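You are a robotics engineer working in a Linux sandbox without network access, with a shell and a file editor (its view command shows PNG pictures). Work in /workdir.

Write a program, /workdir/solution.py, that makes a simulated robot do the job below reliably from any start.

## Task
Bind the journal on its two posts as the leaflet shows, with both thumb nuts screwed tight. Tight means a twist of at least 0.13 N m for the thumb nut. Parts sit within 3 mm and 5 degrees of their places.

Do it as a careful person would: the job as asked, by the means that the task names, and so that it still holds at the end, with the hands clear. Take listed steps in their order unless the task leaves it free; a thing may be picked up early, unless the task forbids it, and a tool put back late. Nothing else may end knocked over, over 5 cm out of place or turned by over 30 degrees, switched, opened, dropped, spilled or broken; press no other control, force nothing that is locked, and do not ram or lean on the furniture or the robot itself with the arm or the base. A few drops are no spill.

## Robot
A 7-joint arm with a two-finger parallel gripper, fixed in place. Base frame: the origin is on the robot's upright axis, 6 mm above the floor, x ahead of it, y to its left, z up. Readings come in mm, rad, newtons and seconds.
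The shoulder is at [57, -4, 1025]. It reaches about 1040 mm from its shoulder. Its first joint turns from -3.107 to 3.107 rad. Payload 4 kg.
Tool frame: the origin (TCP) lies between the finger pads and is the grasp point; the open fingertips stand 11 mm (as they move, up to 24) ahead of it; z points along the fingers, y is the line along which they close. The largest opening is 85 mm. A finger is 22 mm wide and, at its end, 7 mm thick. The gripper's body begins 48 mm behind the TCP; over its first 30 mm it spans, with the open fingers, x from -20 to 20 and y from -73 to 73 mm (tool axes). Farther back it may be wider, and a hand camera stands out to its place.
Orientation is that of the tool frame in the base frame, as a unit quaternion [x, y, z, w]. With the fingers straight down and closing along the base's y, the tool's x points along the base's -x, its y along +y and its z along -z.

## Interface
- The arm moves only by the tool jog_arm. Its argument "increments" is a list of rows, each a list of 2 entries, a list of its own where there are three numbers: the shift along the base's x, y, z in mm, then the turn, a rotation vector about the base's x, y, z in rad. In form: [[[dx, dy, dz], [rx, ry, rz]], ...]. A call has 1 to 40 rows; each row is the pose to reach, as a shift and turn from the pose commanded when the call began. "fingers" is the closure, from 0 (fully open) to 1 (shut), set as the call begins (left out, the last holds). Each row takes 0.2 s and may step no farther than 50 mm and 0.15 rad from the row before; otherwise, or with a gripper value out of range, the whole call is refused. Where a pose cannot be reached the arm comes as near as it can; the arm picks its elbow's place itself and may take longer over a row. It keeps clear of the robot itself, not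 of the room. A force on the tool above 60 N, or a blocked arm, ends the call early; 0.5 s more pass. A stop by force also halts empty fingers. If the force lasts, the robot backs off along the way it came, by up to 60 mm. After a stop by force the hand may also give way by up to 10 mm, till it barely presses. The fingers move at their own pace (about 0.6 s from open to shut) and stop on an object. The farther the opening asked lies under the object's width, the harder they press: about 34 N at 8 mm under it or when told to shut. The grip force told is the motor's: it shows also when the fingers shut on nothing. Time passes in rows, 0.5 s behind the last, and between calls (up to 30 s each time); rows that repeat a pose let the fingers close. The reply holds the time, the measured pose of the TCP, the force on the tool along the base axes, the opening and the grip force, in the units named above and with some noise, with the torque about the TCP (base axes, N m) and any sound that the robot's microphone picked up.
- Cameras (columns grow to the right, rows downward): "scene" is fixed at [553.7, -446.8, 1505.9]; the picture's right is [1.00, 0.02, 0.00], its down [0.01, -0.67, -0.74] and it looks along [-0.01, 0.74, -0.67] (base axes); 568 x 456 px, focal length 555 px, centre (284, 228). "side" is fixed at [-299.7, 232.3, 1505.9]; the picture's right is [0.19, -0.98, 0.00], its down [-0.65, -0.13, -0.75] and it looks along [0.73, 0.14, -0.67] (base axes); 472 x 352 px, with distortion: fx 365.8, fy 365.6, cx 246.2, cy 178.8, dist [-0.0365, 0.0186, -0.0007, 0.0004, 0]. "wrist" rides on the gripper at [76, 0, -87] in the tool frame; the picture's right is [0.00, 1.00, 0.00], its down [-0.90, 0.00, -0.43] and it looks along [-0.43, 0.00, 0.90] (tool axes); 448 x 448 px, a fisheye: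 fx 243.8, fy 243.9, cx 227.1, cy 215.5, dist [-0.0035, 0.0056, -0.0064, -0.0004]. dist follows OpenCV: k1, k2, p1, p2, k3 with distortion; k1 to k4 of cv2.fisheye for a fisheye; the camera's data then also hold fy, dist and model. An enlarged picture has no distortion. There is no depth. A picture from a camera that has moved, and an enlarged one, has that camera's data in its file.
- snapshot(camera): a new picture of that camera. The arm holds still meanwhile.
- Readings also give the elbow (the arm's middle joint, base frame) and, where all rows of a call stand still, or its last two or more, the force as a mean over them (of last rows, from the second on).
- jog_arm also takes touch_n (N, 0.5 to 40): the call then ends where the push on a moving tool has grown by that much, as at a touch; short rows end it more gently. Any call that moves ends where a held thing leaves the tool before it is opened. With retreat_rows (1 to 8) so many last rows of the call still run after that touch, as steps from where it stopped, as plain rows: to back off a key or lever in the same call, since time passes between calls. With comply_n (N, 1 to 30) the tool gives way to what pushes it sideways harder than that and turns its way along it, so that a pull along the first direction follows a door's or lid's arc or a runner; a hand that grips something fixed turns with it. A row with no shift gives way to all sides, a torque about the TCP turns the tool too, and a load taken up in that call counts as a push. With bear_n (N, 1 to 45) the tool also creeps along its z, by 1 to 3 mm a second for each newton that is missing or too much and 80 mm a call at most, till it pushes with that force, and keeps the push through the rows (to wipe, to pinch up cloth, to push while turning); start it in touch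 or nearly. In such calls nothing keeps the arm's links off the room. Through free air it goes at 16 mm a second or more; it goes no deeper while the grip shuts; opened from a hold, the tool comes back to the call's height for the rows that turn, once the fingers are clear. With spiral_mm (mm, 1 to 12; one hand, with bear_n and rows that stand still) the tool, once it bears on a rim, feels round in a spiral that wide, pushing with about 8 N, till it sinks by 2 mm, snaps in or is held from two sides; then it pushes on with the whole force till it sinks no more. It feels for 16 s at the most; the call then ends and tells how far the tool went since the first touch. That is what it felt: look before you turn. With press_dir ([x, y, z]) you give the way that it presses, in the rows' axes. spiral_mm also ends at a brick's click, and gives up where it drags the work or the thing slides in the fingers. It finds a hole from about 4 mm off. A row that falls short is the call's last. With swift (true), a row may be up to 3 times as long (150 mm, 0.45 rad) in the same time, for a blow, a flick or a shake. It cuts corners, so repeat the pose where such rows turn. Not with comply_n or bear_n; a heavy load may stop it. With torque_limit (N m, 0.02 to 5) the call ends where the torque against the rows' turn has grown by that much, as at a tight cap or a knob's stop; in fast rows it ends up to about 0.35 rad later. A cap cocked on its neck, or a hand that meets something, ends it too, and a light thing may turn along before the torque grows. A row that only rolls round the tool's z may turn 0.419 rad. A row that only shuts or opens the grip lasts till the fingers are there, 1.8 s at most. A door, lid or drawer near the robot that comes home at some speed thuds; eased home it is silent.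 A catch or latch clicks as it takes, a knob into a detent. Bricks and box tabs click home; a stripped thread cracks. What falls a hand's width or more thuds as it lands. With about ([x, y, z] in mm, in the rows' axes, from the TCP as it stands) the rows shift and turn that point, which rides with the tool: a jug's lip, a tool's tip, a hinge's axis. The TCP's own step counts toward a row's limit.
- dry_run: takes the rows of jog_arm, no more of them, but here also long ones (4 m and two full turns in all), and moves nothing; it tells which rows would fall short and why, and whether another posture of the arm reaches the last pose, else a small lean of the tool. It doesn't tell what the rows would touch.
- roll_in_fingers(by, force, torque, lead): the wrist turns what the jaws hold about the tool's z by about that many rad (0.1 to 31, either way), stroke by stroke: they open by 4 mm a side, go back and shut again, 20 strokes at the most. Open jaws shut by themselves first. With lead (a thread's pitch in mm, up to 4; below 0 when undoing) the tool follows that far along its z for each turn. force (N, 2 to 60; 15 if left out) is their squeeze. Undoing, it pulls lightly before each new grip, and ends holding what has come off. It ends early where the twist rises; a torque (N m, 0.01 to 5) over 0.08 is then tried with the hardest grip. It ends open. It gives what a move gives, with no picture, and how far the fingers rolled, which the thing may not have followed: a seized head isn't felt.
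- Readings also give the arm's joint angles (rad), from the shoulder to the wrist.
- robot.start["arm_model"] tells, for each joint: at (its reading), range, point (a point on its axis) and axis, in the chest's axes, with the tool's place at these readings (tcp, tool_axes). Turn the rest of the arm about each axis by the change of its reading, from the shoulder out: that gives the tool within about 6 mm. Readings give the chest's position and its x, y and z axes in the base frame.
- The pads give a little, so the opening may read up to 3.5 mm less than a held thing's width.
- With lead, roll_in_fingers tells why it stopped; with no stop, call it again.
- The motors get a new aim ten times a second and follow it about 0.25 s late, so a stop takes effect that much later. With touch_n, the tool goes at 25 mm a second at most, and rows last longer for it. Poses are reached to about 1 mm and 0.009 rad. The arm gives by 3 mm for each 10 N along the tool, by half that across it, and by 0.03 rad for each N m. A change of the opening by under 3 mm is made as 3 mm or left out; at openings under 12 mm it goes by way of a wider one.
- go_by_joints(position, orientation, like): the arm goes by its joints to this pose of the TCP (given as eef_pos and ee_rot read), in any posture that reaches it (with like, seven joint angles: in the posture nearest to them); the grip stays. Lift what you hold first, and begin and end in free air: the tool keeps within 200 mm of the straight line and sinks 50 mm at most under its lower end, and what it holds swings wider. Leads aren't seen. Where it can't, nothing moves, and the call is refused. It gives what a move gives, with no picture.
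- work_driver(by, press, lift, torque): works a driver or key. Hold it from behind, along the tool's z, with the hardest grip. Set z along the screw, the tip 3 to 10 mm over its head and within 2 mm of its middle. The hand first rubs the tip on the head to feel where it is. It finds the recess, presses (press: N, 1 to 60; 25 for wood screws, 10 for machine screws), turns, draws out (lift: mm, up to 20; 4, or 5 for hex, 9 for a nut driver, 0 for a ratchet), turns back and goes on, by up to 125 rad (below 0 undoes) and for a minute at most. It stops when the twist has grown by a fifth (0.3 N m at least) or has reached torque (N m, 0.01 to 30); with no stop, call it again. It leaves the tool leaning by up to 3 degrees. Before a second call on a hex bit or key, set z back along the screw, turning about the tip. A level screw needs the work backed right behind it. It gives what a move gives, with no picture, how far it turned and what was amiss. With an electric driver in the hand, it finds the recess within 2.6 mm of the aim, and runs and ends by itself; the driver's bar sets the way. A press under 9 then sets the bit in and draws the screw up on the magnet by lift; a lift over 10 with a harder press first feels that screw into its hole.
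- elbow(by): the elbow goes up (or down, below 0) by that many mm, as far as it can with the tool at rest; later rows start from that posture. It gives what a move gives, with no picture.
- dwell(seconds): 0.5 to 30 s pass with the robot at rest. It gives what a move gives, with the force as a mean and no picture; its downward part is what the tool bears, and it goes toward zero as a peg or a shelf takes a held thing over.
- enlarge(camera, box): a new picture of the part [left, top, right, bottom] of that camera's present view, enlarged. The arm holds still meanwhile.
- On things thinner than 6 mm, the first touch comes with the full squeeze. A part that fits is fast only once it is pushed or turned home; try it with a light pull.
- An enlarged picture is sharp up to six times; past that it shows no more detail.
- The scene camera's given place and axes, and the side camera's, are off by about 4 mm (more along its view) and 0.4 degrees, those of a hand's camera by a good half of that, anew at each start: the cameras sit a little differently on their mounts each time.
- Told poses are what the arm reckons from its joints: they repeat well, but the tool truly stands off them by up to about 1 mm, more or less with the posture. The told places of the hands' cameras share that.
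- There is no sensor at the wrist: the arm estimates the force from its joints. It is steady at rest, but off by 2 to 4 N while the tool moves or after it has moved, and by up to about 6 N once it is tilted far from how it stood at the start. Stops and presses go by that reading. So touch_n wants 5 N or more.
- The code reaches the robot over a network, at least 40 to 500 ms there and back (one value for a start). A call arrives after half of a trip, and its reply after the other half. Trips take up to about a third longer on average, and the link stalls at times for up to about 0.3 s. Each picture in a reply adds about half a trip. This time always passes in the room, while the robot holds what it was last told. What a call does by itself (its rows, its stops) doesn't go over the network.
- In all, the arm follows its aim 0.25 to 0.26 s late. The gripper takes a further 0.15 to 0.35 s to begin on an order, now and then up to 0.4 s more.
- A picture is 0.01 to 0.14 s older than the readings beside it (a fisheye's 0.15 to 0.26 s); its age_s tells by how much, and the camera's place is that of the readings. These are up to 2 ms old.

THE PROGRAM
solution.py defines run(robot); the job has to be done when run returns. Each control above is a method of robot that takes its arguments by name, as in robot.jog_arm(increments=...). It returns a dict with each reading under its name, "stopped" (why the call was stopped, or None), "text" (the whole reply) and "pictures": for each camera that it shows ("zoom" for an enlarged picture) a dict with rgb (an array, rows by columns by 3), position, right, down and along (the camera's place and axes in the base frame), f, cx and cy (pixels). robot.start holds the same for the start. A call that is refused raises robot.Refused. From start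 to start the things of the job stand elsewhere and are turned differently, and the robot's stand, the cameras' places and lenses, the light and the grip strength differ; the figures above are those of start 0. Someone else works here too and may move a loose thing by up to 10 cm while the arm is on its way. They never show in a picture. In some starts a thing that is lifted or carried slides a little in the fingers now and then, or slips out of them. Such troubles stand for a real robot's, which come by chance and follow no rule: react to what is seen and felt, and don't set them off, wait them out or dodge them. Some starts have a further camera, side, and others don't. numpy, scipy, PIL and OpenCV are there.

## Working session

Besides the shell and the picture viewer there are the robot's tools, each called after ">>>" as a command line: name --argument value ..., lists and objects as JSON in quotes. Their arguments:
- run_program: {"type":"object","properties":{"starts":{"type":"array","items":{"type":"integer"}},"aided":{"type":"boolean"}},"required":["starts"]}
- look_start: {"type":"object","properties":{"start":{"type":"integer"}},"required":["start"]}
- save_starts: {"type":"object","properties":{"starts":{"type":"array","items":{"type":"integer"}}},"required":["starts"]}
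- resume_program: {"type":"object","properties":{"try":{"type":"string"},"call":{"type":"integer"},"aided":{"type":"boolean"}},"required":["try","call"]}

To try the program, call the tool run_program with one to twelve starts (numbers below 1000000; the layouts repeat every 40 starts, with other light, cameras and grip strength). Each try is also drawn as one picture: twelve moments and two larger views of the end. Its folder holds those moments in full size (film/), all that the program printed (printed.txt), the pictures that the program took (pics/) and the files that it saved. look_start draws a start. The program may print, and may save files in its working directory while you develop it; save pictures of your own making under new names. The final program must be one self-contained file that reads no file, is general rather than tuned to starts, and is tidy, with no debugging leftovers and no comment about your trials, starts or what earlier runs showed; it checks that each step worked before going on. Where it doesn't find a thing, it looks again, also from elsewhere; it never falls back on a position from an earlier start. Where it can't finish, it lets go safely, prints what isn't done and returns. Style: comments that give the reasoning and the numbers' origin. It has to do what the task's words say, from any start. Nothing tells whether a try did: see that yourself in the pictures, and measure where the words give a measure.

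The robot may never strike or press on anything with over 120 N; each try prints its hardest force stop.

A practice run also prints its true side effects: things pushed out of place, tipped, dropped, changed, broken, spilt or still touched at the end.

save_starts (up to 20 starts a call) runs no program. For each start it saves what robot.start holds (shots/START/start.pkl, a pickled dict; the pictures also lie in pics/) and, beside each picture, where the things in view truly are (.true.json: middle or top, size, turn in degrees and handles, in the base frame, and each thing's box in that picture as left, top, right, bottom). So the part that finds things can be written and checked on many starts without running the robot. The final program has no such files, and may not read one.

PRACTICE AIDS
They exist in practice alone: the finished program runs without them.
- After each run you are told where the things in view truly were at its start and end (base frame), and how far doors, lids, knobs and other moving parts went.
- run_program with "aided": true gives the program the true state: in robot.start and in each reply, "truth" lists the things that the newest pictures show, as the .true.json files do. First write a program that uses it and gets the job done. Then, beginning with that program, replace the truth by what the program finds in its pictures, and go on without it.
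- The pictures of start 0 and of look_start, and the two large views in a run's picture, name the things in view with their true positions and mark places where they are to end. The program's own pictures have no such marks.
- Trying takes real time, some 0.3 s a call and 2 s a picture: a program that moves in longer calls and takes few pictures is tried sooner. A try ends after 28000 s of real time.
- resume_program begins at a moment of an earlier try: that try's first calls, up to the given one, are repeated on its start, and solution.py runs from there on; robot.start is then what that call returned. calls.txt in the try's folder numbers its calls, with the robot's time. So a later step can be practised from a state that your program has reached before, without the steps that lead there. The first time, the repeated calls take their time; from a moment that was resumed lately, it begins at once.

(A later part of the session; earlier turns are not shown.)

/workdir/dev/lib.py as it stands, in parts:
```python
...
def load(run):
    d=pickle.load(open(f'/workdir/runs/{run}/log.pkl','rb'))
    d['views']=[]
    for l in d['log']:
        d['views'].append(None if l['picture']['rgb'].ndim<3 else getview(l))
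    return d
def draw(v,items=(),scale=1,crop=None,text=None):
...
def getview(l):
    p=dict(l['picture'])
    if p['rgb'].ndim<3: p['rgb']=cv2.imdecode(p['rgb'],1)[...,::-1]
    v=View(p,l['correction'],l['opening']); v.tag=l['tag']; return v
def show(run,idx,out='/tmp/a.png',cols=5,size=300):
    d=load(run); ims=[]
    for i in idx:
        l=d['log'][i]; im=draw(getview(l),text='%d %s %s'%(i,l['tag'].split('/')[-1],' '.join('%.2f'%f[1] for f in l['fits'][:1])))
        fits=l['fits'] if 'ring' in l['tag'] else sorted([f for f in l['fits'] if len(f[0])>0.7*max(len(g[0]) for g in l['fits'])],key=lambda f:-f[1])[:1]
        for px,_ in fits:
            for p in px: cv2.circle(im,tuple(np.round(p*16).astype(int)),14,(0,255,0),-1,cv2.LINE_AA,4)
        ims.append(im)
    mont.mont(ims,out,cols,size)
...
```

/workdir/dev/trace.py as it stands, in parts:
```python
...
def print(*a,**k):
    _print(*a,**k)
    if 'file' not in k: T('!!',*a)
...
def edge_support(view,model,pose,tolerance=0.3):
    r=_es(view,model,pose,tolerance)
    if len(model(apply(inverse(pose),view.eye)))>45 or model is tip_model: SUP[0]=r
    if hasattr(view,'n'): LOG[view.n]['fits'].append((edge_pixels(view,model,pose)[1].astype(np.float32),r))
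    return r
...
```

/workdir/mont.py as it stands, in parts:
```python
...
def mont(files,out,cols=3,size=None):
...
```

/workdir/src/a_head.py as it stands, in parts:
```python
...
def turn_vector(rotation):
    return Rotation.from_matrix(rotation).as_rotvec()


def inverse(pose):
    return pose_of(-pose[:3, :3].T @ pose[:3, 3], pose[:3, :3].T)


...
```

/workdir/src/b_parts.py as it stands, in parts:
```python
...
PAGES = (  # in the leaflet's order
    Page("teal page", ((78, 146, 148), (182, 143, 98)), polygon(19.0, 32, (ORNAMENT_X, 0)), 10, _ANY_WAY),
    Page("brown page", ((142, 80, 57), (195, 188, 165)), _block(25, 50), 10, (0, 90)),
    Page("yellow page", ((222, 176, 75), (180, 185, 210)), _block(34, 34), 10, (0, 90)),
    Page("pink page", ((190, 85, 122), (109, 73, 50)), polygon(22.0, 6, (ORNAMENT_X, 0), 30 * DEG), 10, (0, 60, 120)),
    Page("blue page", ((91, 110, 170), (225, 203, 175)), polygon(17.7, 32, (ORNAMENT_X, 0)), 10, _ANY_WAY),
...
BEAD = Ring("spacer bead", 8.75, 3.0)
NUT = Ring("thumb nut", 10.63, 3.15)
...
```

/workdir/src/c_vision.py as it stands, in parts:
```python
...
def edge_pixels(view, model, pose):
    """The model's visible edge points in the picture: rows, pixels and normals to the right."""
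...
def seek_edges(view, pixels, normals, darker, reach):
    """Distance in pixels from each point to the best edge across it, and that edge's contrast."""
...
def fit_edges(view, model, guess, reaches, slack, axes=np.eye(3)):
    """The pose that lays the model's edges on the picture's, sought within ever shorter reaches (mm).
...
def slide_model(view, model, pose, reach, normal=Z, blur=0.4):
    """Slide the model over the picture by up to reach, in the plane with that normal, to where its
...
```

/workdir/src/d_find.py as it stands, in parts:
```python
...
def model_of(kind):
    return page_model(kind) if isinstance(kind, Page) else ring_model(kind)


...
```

```bash
cd /workdir; tail -1 runs/017_start2/trace.txt runs/017_start5/trace.txt 2>/dev/null || for s in 2 5; do tail -n1 runs/017_start$s/trace.txt; done; cut -c1-250 runs/017_start2/trace.txt | grep -v -e plan_ -e '^pick' | head -48; echo; cut -c1-250 runs/017_start5/trace.txt | grep -v -e plan_ -e '^pick' | grep -B5 -m3 '!!'
```

```text
wall 3880 s
wall 6551 s
find_board[c17 v7 1.3s] (array([390.33, 351.39, 755.83]), -48.0, array([ 1.21,  3.3 , -0.44]))
survey[c63 v49 13.3s] 11 beads 4 nuts: teal [382.1 133.5   3.6] y178 t0.4 e0; pink [346.3 -30.2   2.6] y131 t0.8 e0; bead [181.9 -61.2   5. ] y-0 t0.0 e40; bead [ 146.9 -147.2    5. ] y-0 t0.0 e44; bead [105.  -25.3   5. ] y-0 t0.0 e49; bead [113.9 -
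look_closely[c66 v50 0.1s] teal page [382.6 132.9   3. ] y178 t0.4 e0 sup0.27 
find_tip[c73 v51 0.0s] True [-35.65 -42.08] sup0.98
find_tip[c74 v52 0.0s] True [-35.6   41.65] sup0.97
measure_load[c75 v53 0.0s] [11.17  0.16 24.6 ] sk0.4 sup0.77 part [40.2  0.2 95.1] y-0 t0.6 F[ 0.5 -0.7 -0.6]
measure_load[c77 v54 0.1s] [11.32 -0.17 24.86] sk0.3 sup0.36 part [-0.2 -0.3 88.1] y0 t0.3 F[-0.5 -0.9 -0.4]
measure_load[c79 v55 0.1s] [10.89 -0.05 24.63] sk0.5 sup0.34 part [-0.1  0.1 77.2] y-0 t0.5 F[-0.5 -0.1 -0.9]
is_seated[c83 v56 0.0s] True sup0.83
add[c83 v56 14.3s] ==== 1 teal page done
look_closely[c86 v57 0.1s] spacer bead [104.9 -25.4   5. ] y-0 t0.0 e54 sup0.83 
find_tip[c92 v58 0.0s] True [-35.48 -42.24] sup0.99
measure_load[c93 v59 0.0s] [ 0.04  0.17 19.77] sk0.5 sup0.96 part [ 29.9 -42.1  97.8] y30 t0.7 F[-0.3  0.  -1.3]
measure_load[c95 v60 0.0s] [-0.01  0.49 19.31] sk0.6 sup0.89 part [-35.3 -41.7  90.5] y30 t0.9 F[-0.5 -0.9 -0.5]
measure_load[c97 v61 0.0s] [ 0.08  0.29 19.35] sk0.9 sup0.91 part [-35.1 -42.4  78.8] y30 t1.0 F[-0.2 -0.5 -0.9]
  call 98 jog_arm {'touch_n': 8.0} eef_pos: [335.8, 349.0, 852.2] | contact_force: [0.5, -0.7, -0.6] | moment: [0.17, 0.0, 0.15] | opening: 17.5 | gripper_force: 39.9 | stopped in row 2: TOUCH
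  call 99 jog_arm {'bear_n': 5, 'spiral_mm': 2, 'press_dir': [0, 0, -1]} eef_pos: [336.9, 350.0, 788.3] | contact_force: [-0.2, -0.6, -0.7] | mean force: [-0.06, -0.79, 0.5] | moment: [0.15, -0.12, 0.27] | opening: 17.5 | gripper_force: 40.1 | the to
is_seated[c102 v62 0.0s] True sup0.81
add[c102 v62 0.9s] ==== 2 spacer bead done
look_closely[c104 v63 0.1s] spacer bead [104.8  34.7   5. ] y-0 t0.0 e54 sup0.81 
find_tip[c110 v64 0.0s] True [-34.7  42.9] sup1.00
measure_load[c111 v65 0.0s] [-0.3   0.47 20.41] sk0.8 sup0.88 part [10.9 -5.8 97.9] y15 t0.7 F[-0.1 -0.5 -0.9]
measure_load[c113 v66 0.0s] [ 0.21  0.14 20.41] sk0.2 sup0.88 part [-35.5  43.3  90.1] y15 t0.2 F[ 0.2 -1.1 -0.8]
measure_load[c115 v67 0.0s] [-0.17  0.37 20.41] sk0.6 sup0.89 part [-34.7  42.4  90.2] y15 t0.2 F[ 0.2 -1.2 -0.4]
measure_load[c117 v68 0.0s] [ 0.19 -0.21 20.09] sk0.7 sup0.95 part [-35.1  42.7  79.2] y15 t0.3 F[-0.9  0.5 -0.8]
is_seated[c121 v69 0.0s] True sup0.79
add[c121 v69 0.9s] ==== 3 spacer bead done
look_closely[c124 v70 0.0s] brown page [-300.2  -76.4    2.9] y-2 t0.2 e0 sup0.22 
find_tip[c130 v71 0.0s] True [-34.72 -42.72] sup0.98
find_tip[c131 v72 0.0s] True [-34.66  42.31] sup0.97
measure_load[c132 v73 0.1s] [11.98 -0.03 23.35] sk0.3 sup0.49 part [40.2 -0.2 94.7] y-0 t0.1 F[-0.4 -1.6 -1.2]
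measure_load[c134 v74 0.1s] [11.65  0.37 22.82] sk0.3 sup0.43 part [ 1.3  0.2 88.4] y-0 t0.1 F[ 0.1 -0.8 -0.9]
measure_load[c136 v75 0.1s] [11.39  0.31 22.83] sk0.3 sup0.46 part [ 0.9 -0.7 88.3] y0 t0.1 F[ 0.5 -1.  -1.2]
measure_load[c138 v76 0.1s] [11.26  0.67 22.89] sk0.2 sup0.47 part [ 0.7 -0.2 77.2] y0 t0.1 F[-0.2 -0.9 -1.9]
  call 139 jog_arm {'touch_n': 8.0} eef_pos: [397.8, 341.9, 852.3] | contact_force: [-0.2, -1.5, -0.4] | moment: [0.2, -0.19, 0.07] | opening: 50.0 | gripper_force: 39.3 | stopped in row 2: TOUCH
  call 140 jog_arm {'bear_n': 5, 'spiral_mm': 2, 'press_dir': [0, 0, -1]} eef_pos: [397.7, 339.9, 797.6] | contact_force: [0.1, 0.8, 1.5] | mean force: [-0.21, -0.76, 2.74] | moment: [0.22, -0.11, -0.13] | opening: 50.0 | gripper_force: 40.0 | the to
is_seated[c143 v77 0.0s] True sup0.74
add[c143 v77 1.0s] ==== 4 brown page done
look_closely[c146 v78 0.1s] spacer bead [ -22.3 -110.9    5. ] y-0 t0.0 e55 sup0.74 
find_tip[c152 v79 0.0s] True [-34.04 -43.97] sup0.96
measure_load[c153 v80 0.0s] [ 0.52  0.18 19.35] sk0.7 sup0.92 part [ 30.4 -43.9  97.2] y29 t0.9 F[ 0.4 -1.4  0.2]
measure_load[c155 v81 0.0s] [ 0.05  0.4  18.82] sk0.5 sup0.90 part [-33.5 -44.3  89.6] y29 t0.3 F[-0.6 -1.3 -0.1]
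measure_load[c157 v82 0.0s] [ 0.49  0.27 18.74] sk1.7 sup0.87 part [-34.1 -44.1  78.6] y29 t2.1 F[-1.3 -1.1 -0.7]
  call 158 jog_arm {'touch_n': 8.0} eef_pos: [335.1, 346.8, 851.5] | contact_force: [-0.9, -0.2, 0.2] | moment: [0.05, -0.23, 0.19] | opening: 16.8 | gripper_force: 40.0 | stopped in row 2: TOUCH
  call 159 jog_arm {'bear_n': 5, 'spiral_mm': 2, 'press_dir': [0, 0, -1]} eef_pos: [335.5, 347.0, 799.3] | contact_force: [-1.7, 3.8, 3.7] | mean force: [-1.02, -0.01, 3.0] | moment: [-0.01, -0.08, 0.11] | opening: 16.8 | gripper_force: 39.5 | the to
!! Step 5: a move ended early (out of reach).
survey[c204 v120 11.9s] 8 beads 3 nuts: blue [-300.3   77.8    2.8] y1 t0.4 e0; front [-157.9 -120.2    2.1] y116 t1.6 e0; yellow [-169.9   77.6    3. ] y2 t0.3 e0; bead [-252.5  177.8   -9.3] y178 t90.0 e18; nut [-56.4 -64.2  11.7] y0 t70.7 e19; pin
look_closely[c206 v121 0.1s] spacer bead [113.9 -84.5   5. ] y-0 t0.0 e56 sup0.26 

measure_load[c133 v75 0.1s] [11.76 -0.39 22.91] sk0.4 sup0.45 part [40.2 -0.4 95.5] y0 t0.3 F[-0.2  1.7 -0.6]
measure_load[c135 v76 0.1s] [11.43 -0.62 22.7 ] sk0.4 sup0.49 part [ 0.5 -0.  88.6] y0 t0.1 F[ 1.7  1.7 -1. ]
measure_load[c137 v77 0.1s] [10.67  0.69 24.32] sk1.8 sup0.48 part [ 0.7  1.1 75.7] y0 t1.6 F[0.3 3.5 0.9]
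  call 138 jog_arm {'touch_n': 8.0} eef_pos: [466.2, 355.0, 852.1] | contact_force: [0.4, 3.1, 1.1] | moment: [-0.56, -0.03, -0.01] | opening: 50.0 | gripper_force: 39.9 | stopped in row 2: TOUCH
  call 139 jog_arm {'bear_n': 5, 'spiral_mm': 2, 'press_dir': [0, 0, -1]} eef_pos: [465.6, 352.8, 797.8] | contact_force: [1.2, 0.8, 6.9] | mean force: [-0.05, 1.48, 4.27] | moment: [-0.61, -0.05, 0.01] | opening: 50.0 | gripper_force: 40.0 | the too
!! Step 4: a move ended early (out of reach).
--
measure_load[c267 v144 0.0s] [11.27 -0.4  25.31] sk0.2 sup0.79 part [-0.9 -1.7 88.7] y-0 t0.2 F[0.8 1.4 0.6]
measure_load[c269 v145 0.0s] [11.14 -0.27 25.07] sk0.2 sup0.79 part [-1.6 -1.  88.4] y-0 t0.3 F[0.2 0.9 0.5]
measure_load[c271 v146 0.1s] [11.23 -0.68 25.18] sk0.2 sup0.38 part [-1.4 -0.8 77.6] y-0 t0.1 F[0.  0.3 0.8]
  call 272 jog_arm {'touch_n': 8.0} eef_pos: [464.1, 355.6, 855.3] | contact_force: [0.5, -0.1, -0.2] | moment: [0.02, 0.0, 0.01] | opening: 34.0 | gripper_force: 39.5 | stopped in row 2: TOUCH
  call 273 jog_arm {'bear_n': 5, 'spiral_mm': 2, 'press_dir': [0, 0, -1]} eef_pos: [464.5, 355.3, 812.7] | contact_force: [1.3, -1.5, 4.7] | mean force: [1.16, 1.26, 4.6] | moment: [-0.12, -0.11, -0.04] | opening: 34.0 | gripper_force: 40.1 | the too
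!! Step 7: a move ended early (out of reach).
--
measure_load[c342 v191 0.0s] [11.77 -0.51 24.42] sk0.3 sup0.75 part [38.2 -2.4 94.9] y-1 t0.2 F[-2.5  2.5  0.4]
measure_load[c344 v192 0.0s] [11.1  -0.53 24.45] sk0.5 sup0.81 part [-0.5 -1.2 87.8] y1 t0.3 F[1.3 2.1 0.9]
measure_load[c346 v193 0.0s] [11.14 -0.11 24.59] sk0.5 sup0.77 part [-0.  -0.6 77.1] y1 t0.4 F[-1.   3.3  2.2]
  call 347 jog_arm {'touch_n': 8.0} eef_pos: [465.3, 355.1, 854.2] | contact_force: [-0.2, 1.9, 1.6] | moment: [-0.4, -0.05, -0.07] | opening: 34.0 | gripper_force: 39.8 | stopped in row 2: TOUCH
  call 348 jog_arm {'bear_n': 5, 'spiral_mm': 2, 'press_dir': [0, 0, -1]} eef_pos: [464.7, 354.0, 812.4] | contact_force: [1.7, 1.2, 6.7] | mean force: [0.34, 1.69, 4.67] | moment: [-0.62, -0.01, -0.11] | opening: 34.0 | gripper_force: 39.0 | the too
!! Step 7: a move ended early (out of reach).
```

```bash
cd /workdir && grep -h "bear_n" runs/017_start2/trace.txt runs/017_start5/trace.txt | sed -e 's/jog_arm {.*} //' -e 's/| opening.*gripper_force: [0-9.]*//' -e 's/contact_force[^|]*| //' | cut -c1-400 | head -30; sed -n '97,101p;139,142p;158,164p' runs/017_start2/calls.txt; grep -c 'TOUCH' runs/017_start5/trace.txt;  grep -c 'is_seated' runs/017_start5/trace.txt; nproc; ps aux --sort=-%cpu | head -5
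```

```text
  call 99 eef_pos: [336.9, 350.0, 788.3] | mean force: [-0.06, -0.79, 0.5] | moment: [0.15, -0.12, 0.27]  | the tool went since the first touch: [1.4, 0.8, -63.7] | stopped in row 3: it sank and bears again, or is held from two sides; the commanded pose is now the measured one
  call 140 eef_pos: [397.7, 339.9, 797.6] | mean force: [-0.21, -0.76, 2.74] | moment: [0.22, -0.11, -0.13]  | the tool went since the first touch: [-0.1, -1.9, 0.0]
  call 159 eef_pos: [335.5, 347.0, 799.3] | mean force: [-1.02, -0.01, 3.0] | moment: [-0.01, -0.08, 0.11]  | the tool went since the first touch: [0.0, -0.4, 0.0]
  call 219 eef_pos: [334.6, 346.7, 809.6] | mean force: [0.3, -0.75, 3.91] | moment: [0.22, -0.12, 0.1]  | the tool went since the first touch: [0.3, -0.9, -0.5]
  call 286 eef_pos: [336.3, 348.4, 810.3] | mean force: [-1.49, -0.13, 4.31] | moment: [-0.11, -0.16, 0.11]  | the tool went since the first touch: [1.1, 1.0, -0.1]
  call 351 eef_pos: [337.4, 349.6, 809.9] | mean force: [-0.67, -1.04, 1.14] | moment: [0.1, -0.11, 0.27]  | the tool went since the first touch: [0.4, 0.8, -42.1] | stopped in row 3: it sank and bears again, or is held from two sides; the commanded pose is now the measured one
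  call 361 eef_pos: [337.5, 350.6, 809.9] | mean force: [-0.03, -1.11, 0.94] | moment: [0.06, -0.09, 0.18]  | the tool went since the first touch: [-0.1, 1.0, -42.1] | stopped in row 3: it sank and bears again, or is held from two sides; the commanded pose is now the measured one
  call 372 eef_pos: [334.6, 351.9, 809.9] | mean force: [-0.6, -1.28, 4.03] | moment: [0.14, -0.03, 0.05]  | the tool went since the first touch: [-2.1, 2.1, 0.0]
  call 383 eef_pos: [335.5, 349.7, 809.6] | mean force: [-0.77, -0.79, 3.17] | moment: [0.08, -0.21, 0.07]  | the tool went since the first touch: [0.6, -1.3, 0.0]
  call 448 eef_pos: [335.9, 349.7, 810.2] | mean force: [-1.39, -0.57, 3.21] | moment: [0.17, -0.06, 0.05]  | the tool went since the first touch: [1.0, 2.4, 0.0]
  call 459 eef_pos: [336.6, 349.5, 810.0] | mean force: [-0.5, -1.21, 4.0] | moment: [0.24, -0.12, 0.04]  | the tool went since the first touch: [0.5, -0.5, -0.1]
  call 522 eef_pos: [336.0, 348.2, 810.8] | mean force: [-0.47, -1.11, 0.85] | moment: [0.09, -0.26, 0.17]  | the tool went since the first touch: [0.7, 1.2, -42.1] | stopped in row 3: it sank and bears again, or is held from two sides; the commanded pose is now the measured one
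  call 532 eef_pos: [336.6, 348.6, 810.8] | mean force: [-1.02, -1.34, 1.16] | moment: [0.11, -0.28, 0.18]  | the tool went since the first touch: [0.8, 1.3, -42.1] | stopped in row 3: it sank and bears again, or is held from two sides; the commanded pose is now the measured one
  call 542 eef_pos: [337.4, 348.9, 810.5] | mean force: [-1.11, -0.87, 2.89] | moment: [0.25, -0.33, 0.12]  | the tool went since the first touch: [0.5, -0.7, 0.1]
  call 553 eef_pos: [334.9, 347.7, 810.4] | mean force: [-1.07, -1.04, 4.01] | moment: [0.13, -0.29, 0.04]  | the tool went since the first touch: [0.5, -0.6, 0.0]
  call 616 eef_pos: [334.7, 345.8, 810.3] | mean force: [-0.9, -0.1, 3.7] | moment: [0.35, -0.27, 0.06]  | the tool went since the first touch: [-0.6, -0.3, 0.0]
  call 680 eef_pos: [334.9, 348.2, 809.5] | mean force: [-1.08, -0.56, 3.93] | moment: [0.05, -0.24, 0.09]  | the tool went since the first touch: [-0.1, 0.9, -0.9]
  call 691 eef_pos: [334.9, 348.1, 809.2] | mean force: [-2.01, -0.39, 4.16] | moment: [0.1, -0.38, 0.08]  | the tool went since the first touch: [0.0, 0.2, -0.3]
  call 754 eef_pos: [333.5, 349.7, 810.6] | mean force: [-1.23, -1.19, 1.75] | moment: [0.07, -0.23, 0.18]  | the tool went since the first touch: [-1.2, 1.9, -42.1] | stopped in row 3: it sank and bears again, or is held from two sides; the commanded pose is now the measured one
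  call 825 eef_pos: [333.4, 348.9, 819.9] | mean force: [-0.7, -1.1, 3.8] | moment: [-0.01, -0.16, 0.06]  | the tool went since the first touch: [0.2, -0.7, -0.5]
  call 890 eef_pos: [333.7, 347.5, 820.0] | mean force: [-0.36, -1.02, 3.97] | moment: [0.29, -0.13, 0.12]  | the tool went since the first touch: [0.0, -0.9, -0.2]
  call 960 eef_pos: [335.2, 347.3, 820.2] | mean force: [-1.38, -0.61, 4.01] | moment: [0.22, -0.13, 0.06]  | the tool went since the first touch: [0.3, -0.5, 0.0]
  call 139 eef_pos: [465.6, 352.8, 797.8] | mean force: [-0.05, 1.48, 4.27] | moment: [-0.61, -0.05, 0.01]  | the tool went since the first touch: [-0.7, -1.0, -0.2]
  call 214 eef_pos: [463.6, 355.8, 798.4] | mean force: [-0.15, 1.13, 2.85] | moment: [-0.42, -0.05, 0.05]  | the tool went since the first touch: [-2.6, 2.5, -54.1] | stopped in row 3: it sank and bears again, or is held from two sides; the commanded pose is now the measured one
  call 273 eef_pos: [464.5, 355.3, 812.7] | mean force: [1.16, 1.26, 4.6] | moment: [-0.12, -0.11, -0.04]  | the tool went since the first touch: [0.3, 0.1, -0.5]
  call 348 eef_pos: [464.7, 354.0, 812.4] | mean force: [0.34, 1.69, 4.67] | moment: [-0.62, -0.01, -0.11]  | the tool went since the first touch: [-0.6, -0.2, -0.1]
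  call 423 eef_pos: [464.9, 354.1, 813.2] | mean force: [0.31, 1.84, 4.05] | moment: [-0.29, -0.3, -0.11]  | the tool went since the first touch: [-0.7, -0.2, -0.1]
  call 498 eef_pos: [465.3, 353.0, 813.5] | mean force: [-0.04, 1.4, 3.16] | moment: [-0.4, -0.14, -0.02]  | the tool went since the first touch: [-0.2, -2.1, -40.7] | stopped in row 3: it sank and bears again, or is held from two sides; the commanded pose is now the measured one
  call 554 eef_pos: [472.6, 350.6, 826.4] | mean force: [-0.55, 1.83, 3.21] | moment: [-0.25, -0.02, -0.01]  | the tool went since the first touch: [0.7, -1.9, -26.4] | stopped in row 3: it sank and bears again, or is held from two sides; the commanded pose is now the measured one
  call 592 eef_pos: [466.1, 417.2, 825.0] | mean force: [-0.27, 2.58, 4.73] | moment: [-0.4, -0.29, -0.06]  | the tool went since the first touch: [-0.3, -0.4, -0.5]
97 143.4 s enlarge
98 145.1 s jog_arm
99 154.3 s jog_arm
100 156.2 s jog_arm
101 158.2 s jog_arm
139 215.8 s jog_arm
140 238.4 s jog_arm
141 240.8 s jog_arm
142 242.6 s jog_arm
158 265.9 s jog_arm
159 288.4 s jog_arm
160 290.8 s jog_arm
161 292.6 s jog_arm
162 293.9 s jog_arm
163 297.8 s jog_arm
164 300.2 s go_by_joints
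22
11
2
USER       PID %CPU %MEM    VSZ   RSS TTY      STAT START   TIME COMMAND
root         1  0.2  0.3  64580 12512 ?        S<Ll 07:05   0:22 /process_api --firecracker-init --addr 0.0.0.0:2024 --max-ws-buffer-size 32768 --block-local-connections --log-vsock-port 5002 --control-vsock-port 5001 --listen-vsock-port 2024 --tcp-readiness-only --auth-required
root      1038  0.0  0.0      0     0 ?        I    07:48   0:01 [kworker/1:1-virtio_vsock]
root        11  0.0  0.0      0     0 ?        I    07:05   0:01 [kworker/0:1-virtio_vsock]
```

View /workdir/runs/017_start2/film.png

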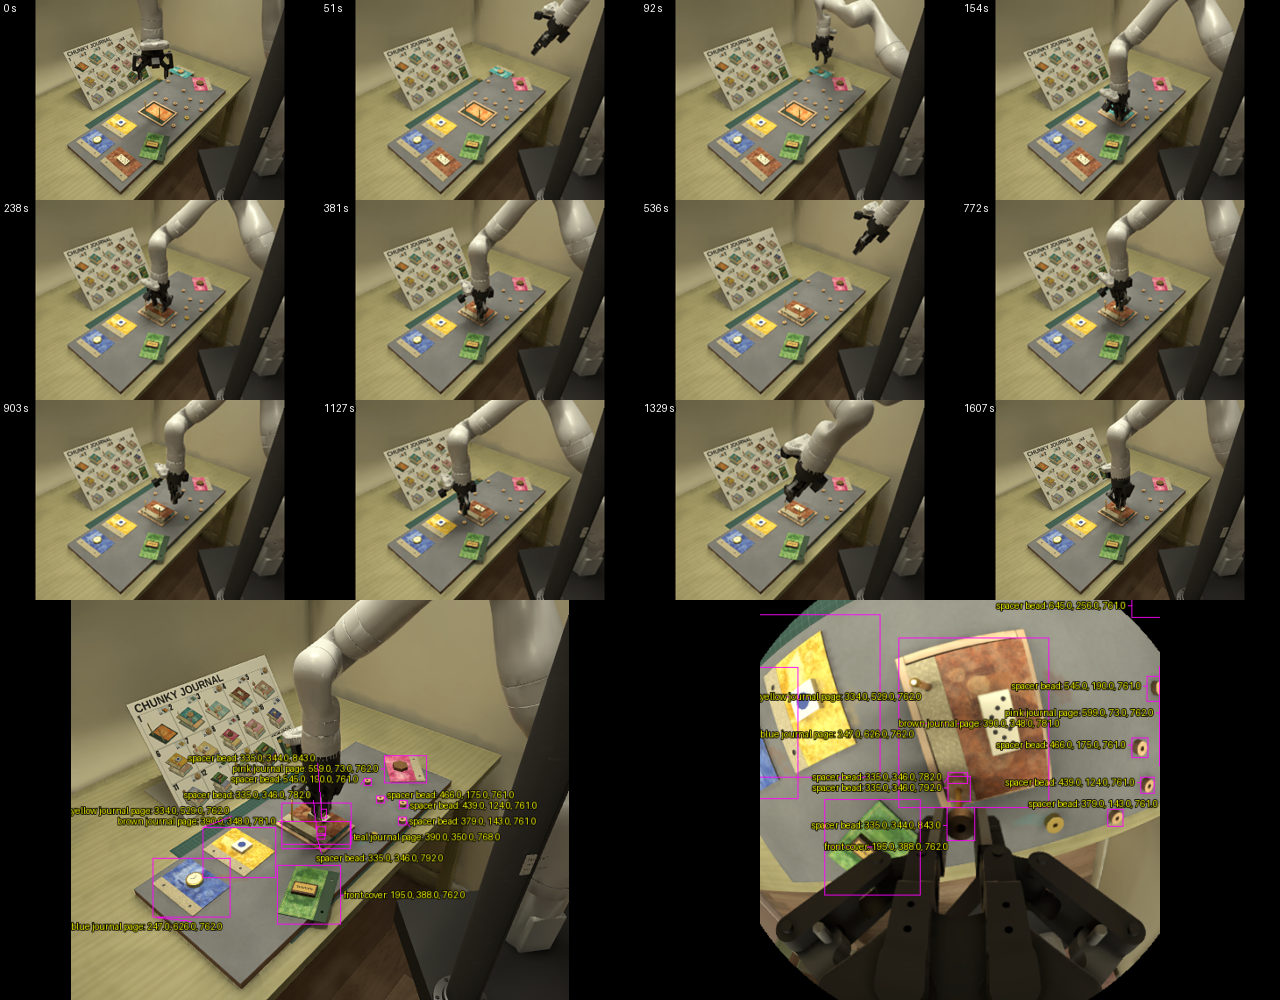

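```bash
cd /workdir && cat > dev/m1.py <<'E'
from dev.lib import *
KINDS={k.name:k for k in PAGES+(BEAD,NUT)}
ims=[]
for run in ('017_start2','017_start5'):
    d=load(run); n=0
    for i,l in enumerate(d['log']):
        if not l['tag'].endswith('measure_load'): continue
        v=getview(l); kind=KINDS[l['load'][0]]
        e=inverse(l['arm'])@v.tool
        if n<8: print(i,kind.name,e[:3,3],turn_vector(e[:3,:3])*1000)
        n+=1
        if isinstance(kind,Page) and len(ims)<6 and (not ims or kind is not last):
            last=kind
            model=model_of(kind); tool=l['arm']
            g=slide_model(v,model,tool@l['load'][2],7,tool[:3,2],1.0)[1]
            pose=fit_edges(v,model,g,(4,2,1,0.7),(4,1,2,0.04,0.2,0.05),tool[:3,:3])
            rows,px,nr=edge_pixels(v,model,pose)
            dist,con=seek_edges(v,px,nr,rows[:,6],3.3)
            im=draw(v,scale=2,text='%d %.2f'%(i,edge_support(v,model,pose,.35)))
            for p,a,c in zip(px,dist,con):
                cv2.circle(im,tuple(np.round(((p+.5)*2-.5)*16).astype(int)),24,(0,255,0) if abs(a)<.85 and c>.05 else (0,0,255) if c>.05 else (255,0,0),-1,cv2.LINE_AA,4)
            ims.append(im[150:750])
mont.mont(ims[1:5],'/tmp/a.png',2)
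E
PYTHONPATH=. python3 dev/m1.py
```

```text
Traceback (most recent call last):
  File "/workdir/dev/m1.py", line 1, in <module>
    from dev.lib import *
  File "/workdir/dev/lib.py", line 3, in <module>
    import mont
  File "/workdir/mont.py", line 1, in <module>
    import cv2, numpy as np, sys
ModuleNotFoundError: No module named 'cv2'
```

View /tmp/a.png

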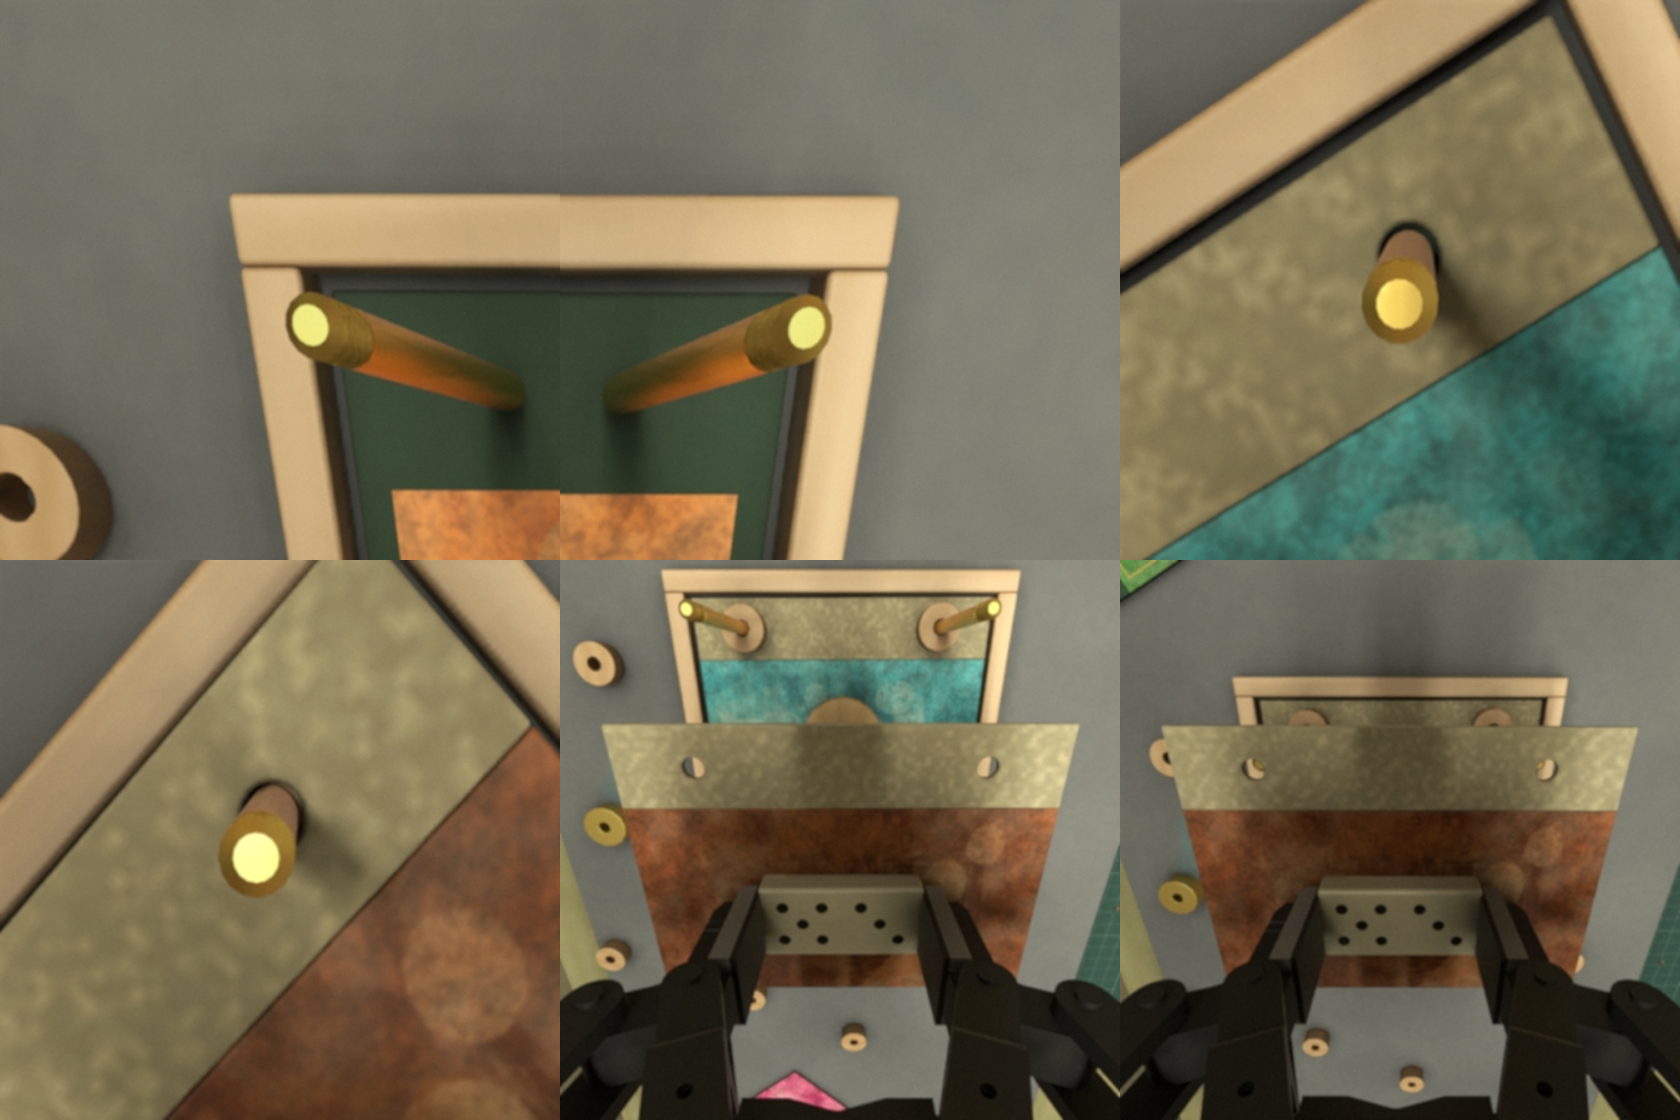

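```bash
cd /workdir && echo $PYTHONPATH; python3 -m dev.m1
```

```text
53 teal page [0.98 0.04 0.14] [-1.67 -0.55 -0.47]
54 teal page [ 0.91 -0.1   0.56] [ 0.5   0.66 -1.22]
55 teal page [0.5  0.06 0.27] [-2.1  -0.29 -1.18]
59 spacer bead [0.51 0.11 0.48] [-1.1  1.1  0. ]
60 spacer bead [ 0.64  0.52 -0.06] [ 4.61 -4.94  0.22]
61 spacer bead [0.57 0.17 0.12] [-1.87 -0.47 -0.07]
65 spacer bead [0.53 0.36 0.48] [-0.59  1.24 -0.54]
66 spacer bead [1.12 0.05 0.63] [ 0.38 -8.12 -1.6 ]
55 teal page [ 0.35 -0.2   0.36] [1.35 0.11 1.62]
56 teal page [ 0.34 -0.07  0.07] [-0.15  0.83  1.16]
57 teal page [-0.12 -0.01  0.36] [ 1.48  0.13 -0.33]
61 spacer bead [-0.16 -0.03 -0.08] [0.22 0.41 1.35]
62 spacer bead [ 0.11  0.17 -0.2 ] [ 1.29  0.72 -0.65]
63 spacer bead [ 0.22 -0.02 -0.04] [0.76 0.6  0.15]
64 spacer bead [-0.07  0.12 -0.25] [1.19 0.37 0.03]
68 spacer bead [-0.25 -0.08 -0.31] [1.1  1.07 0.18]
```

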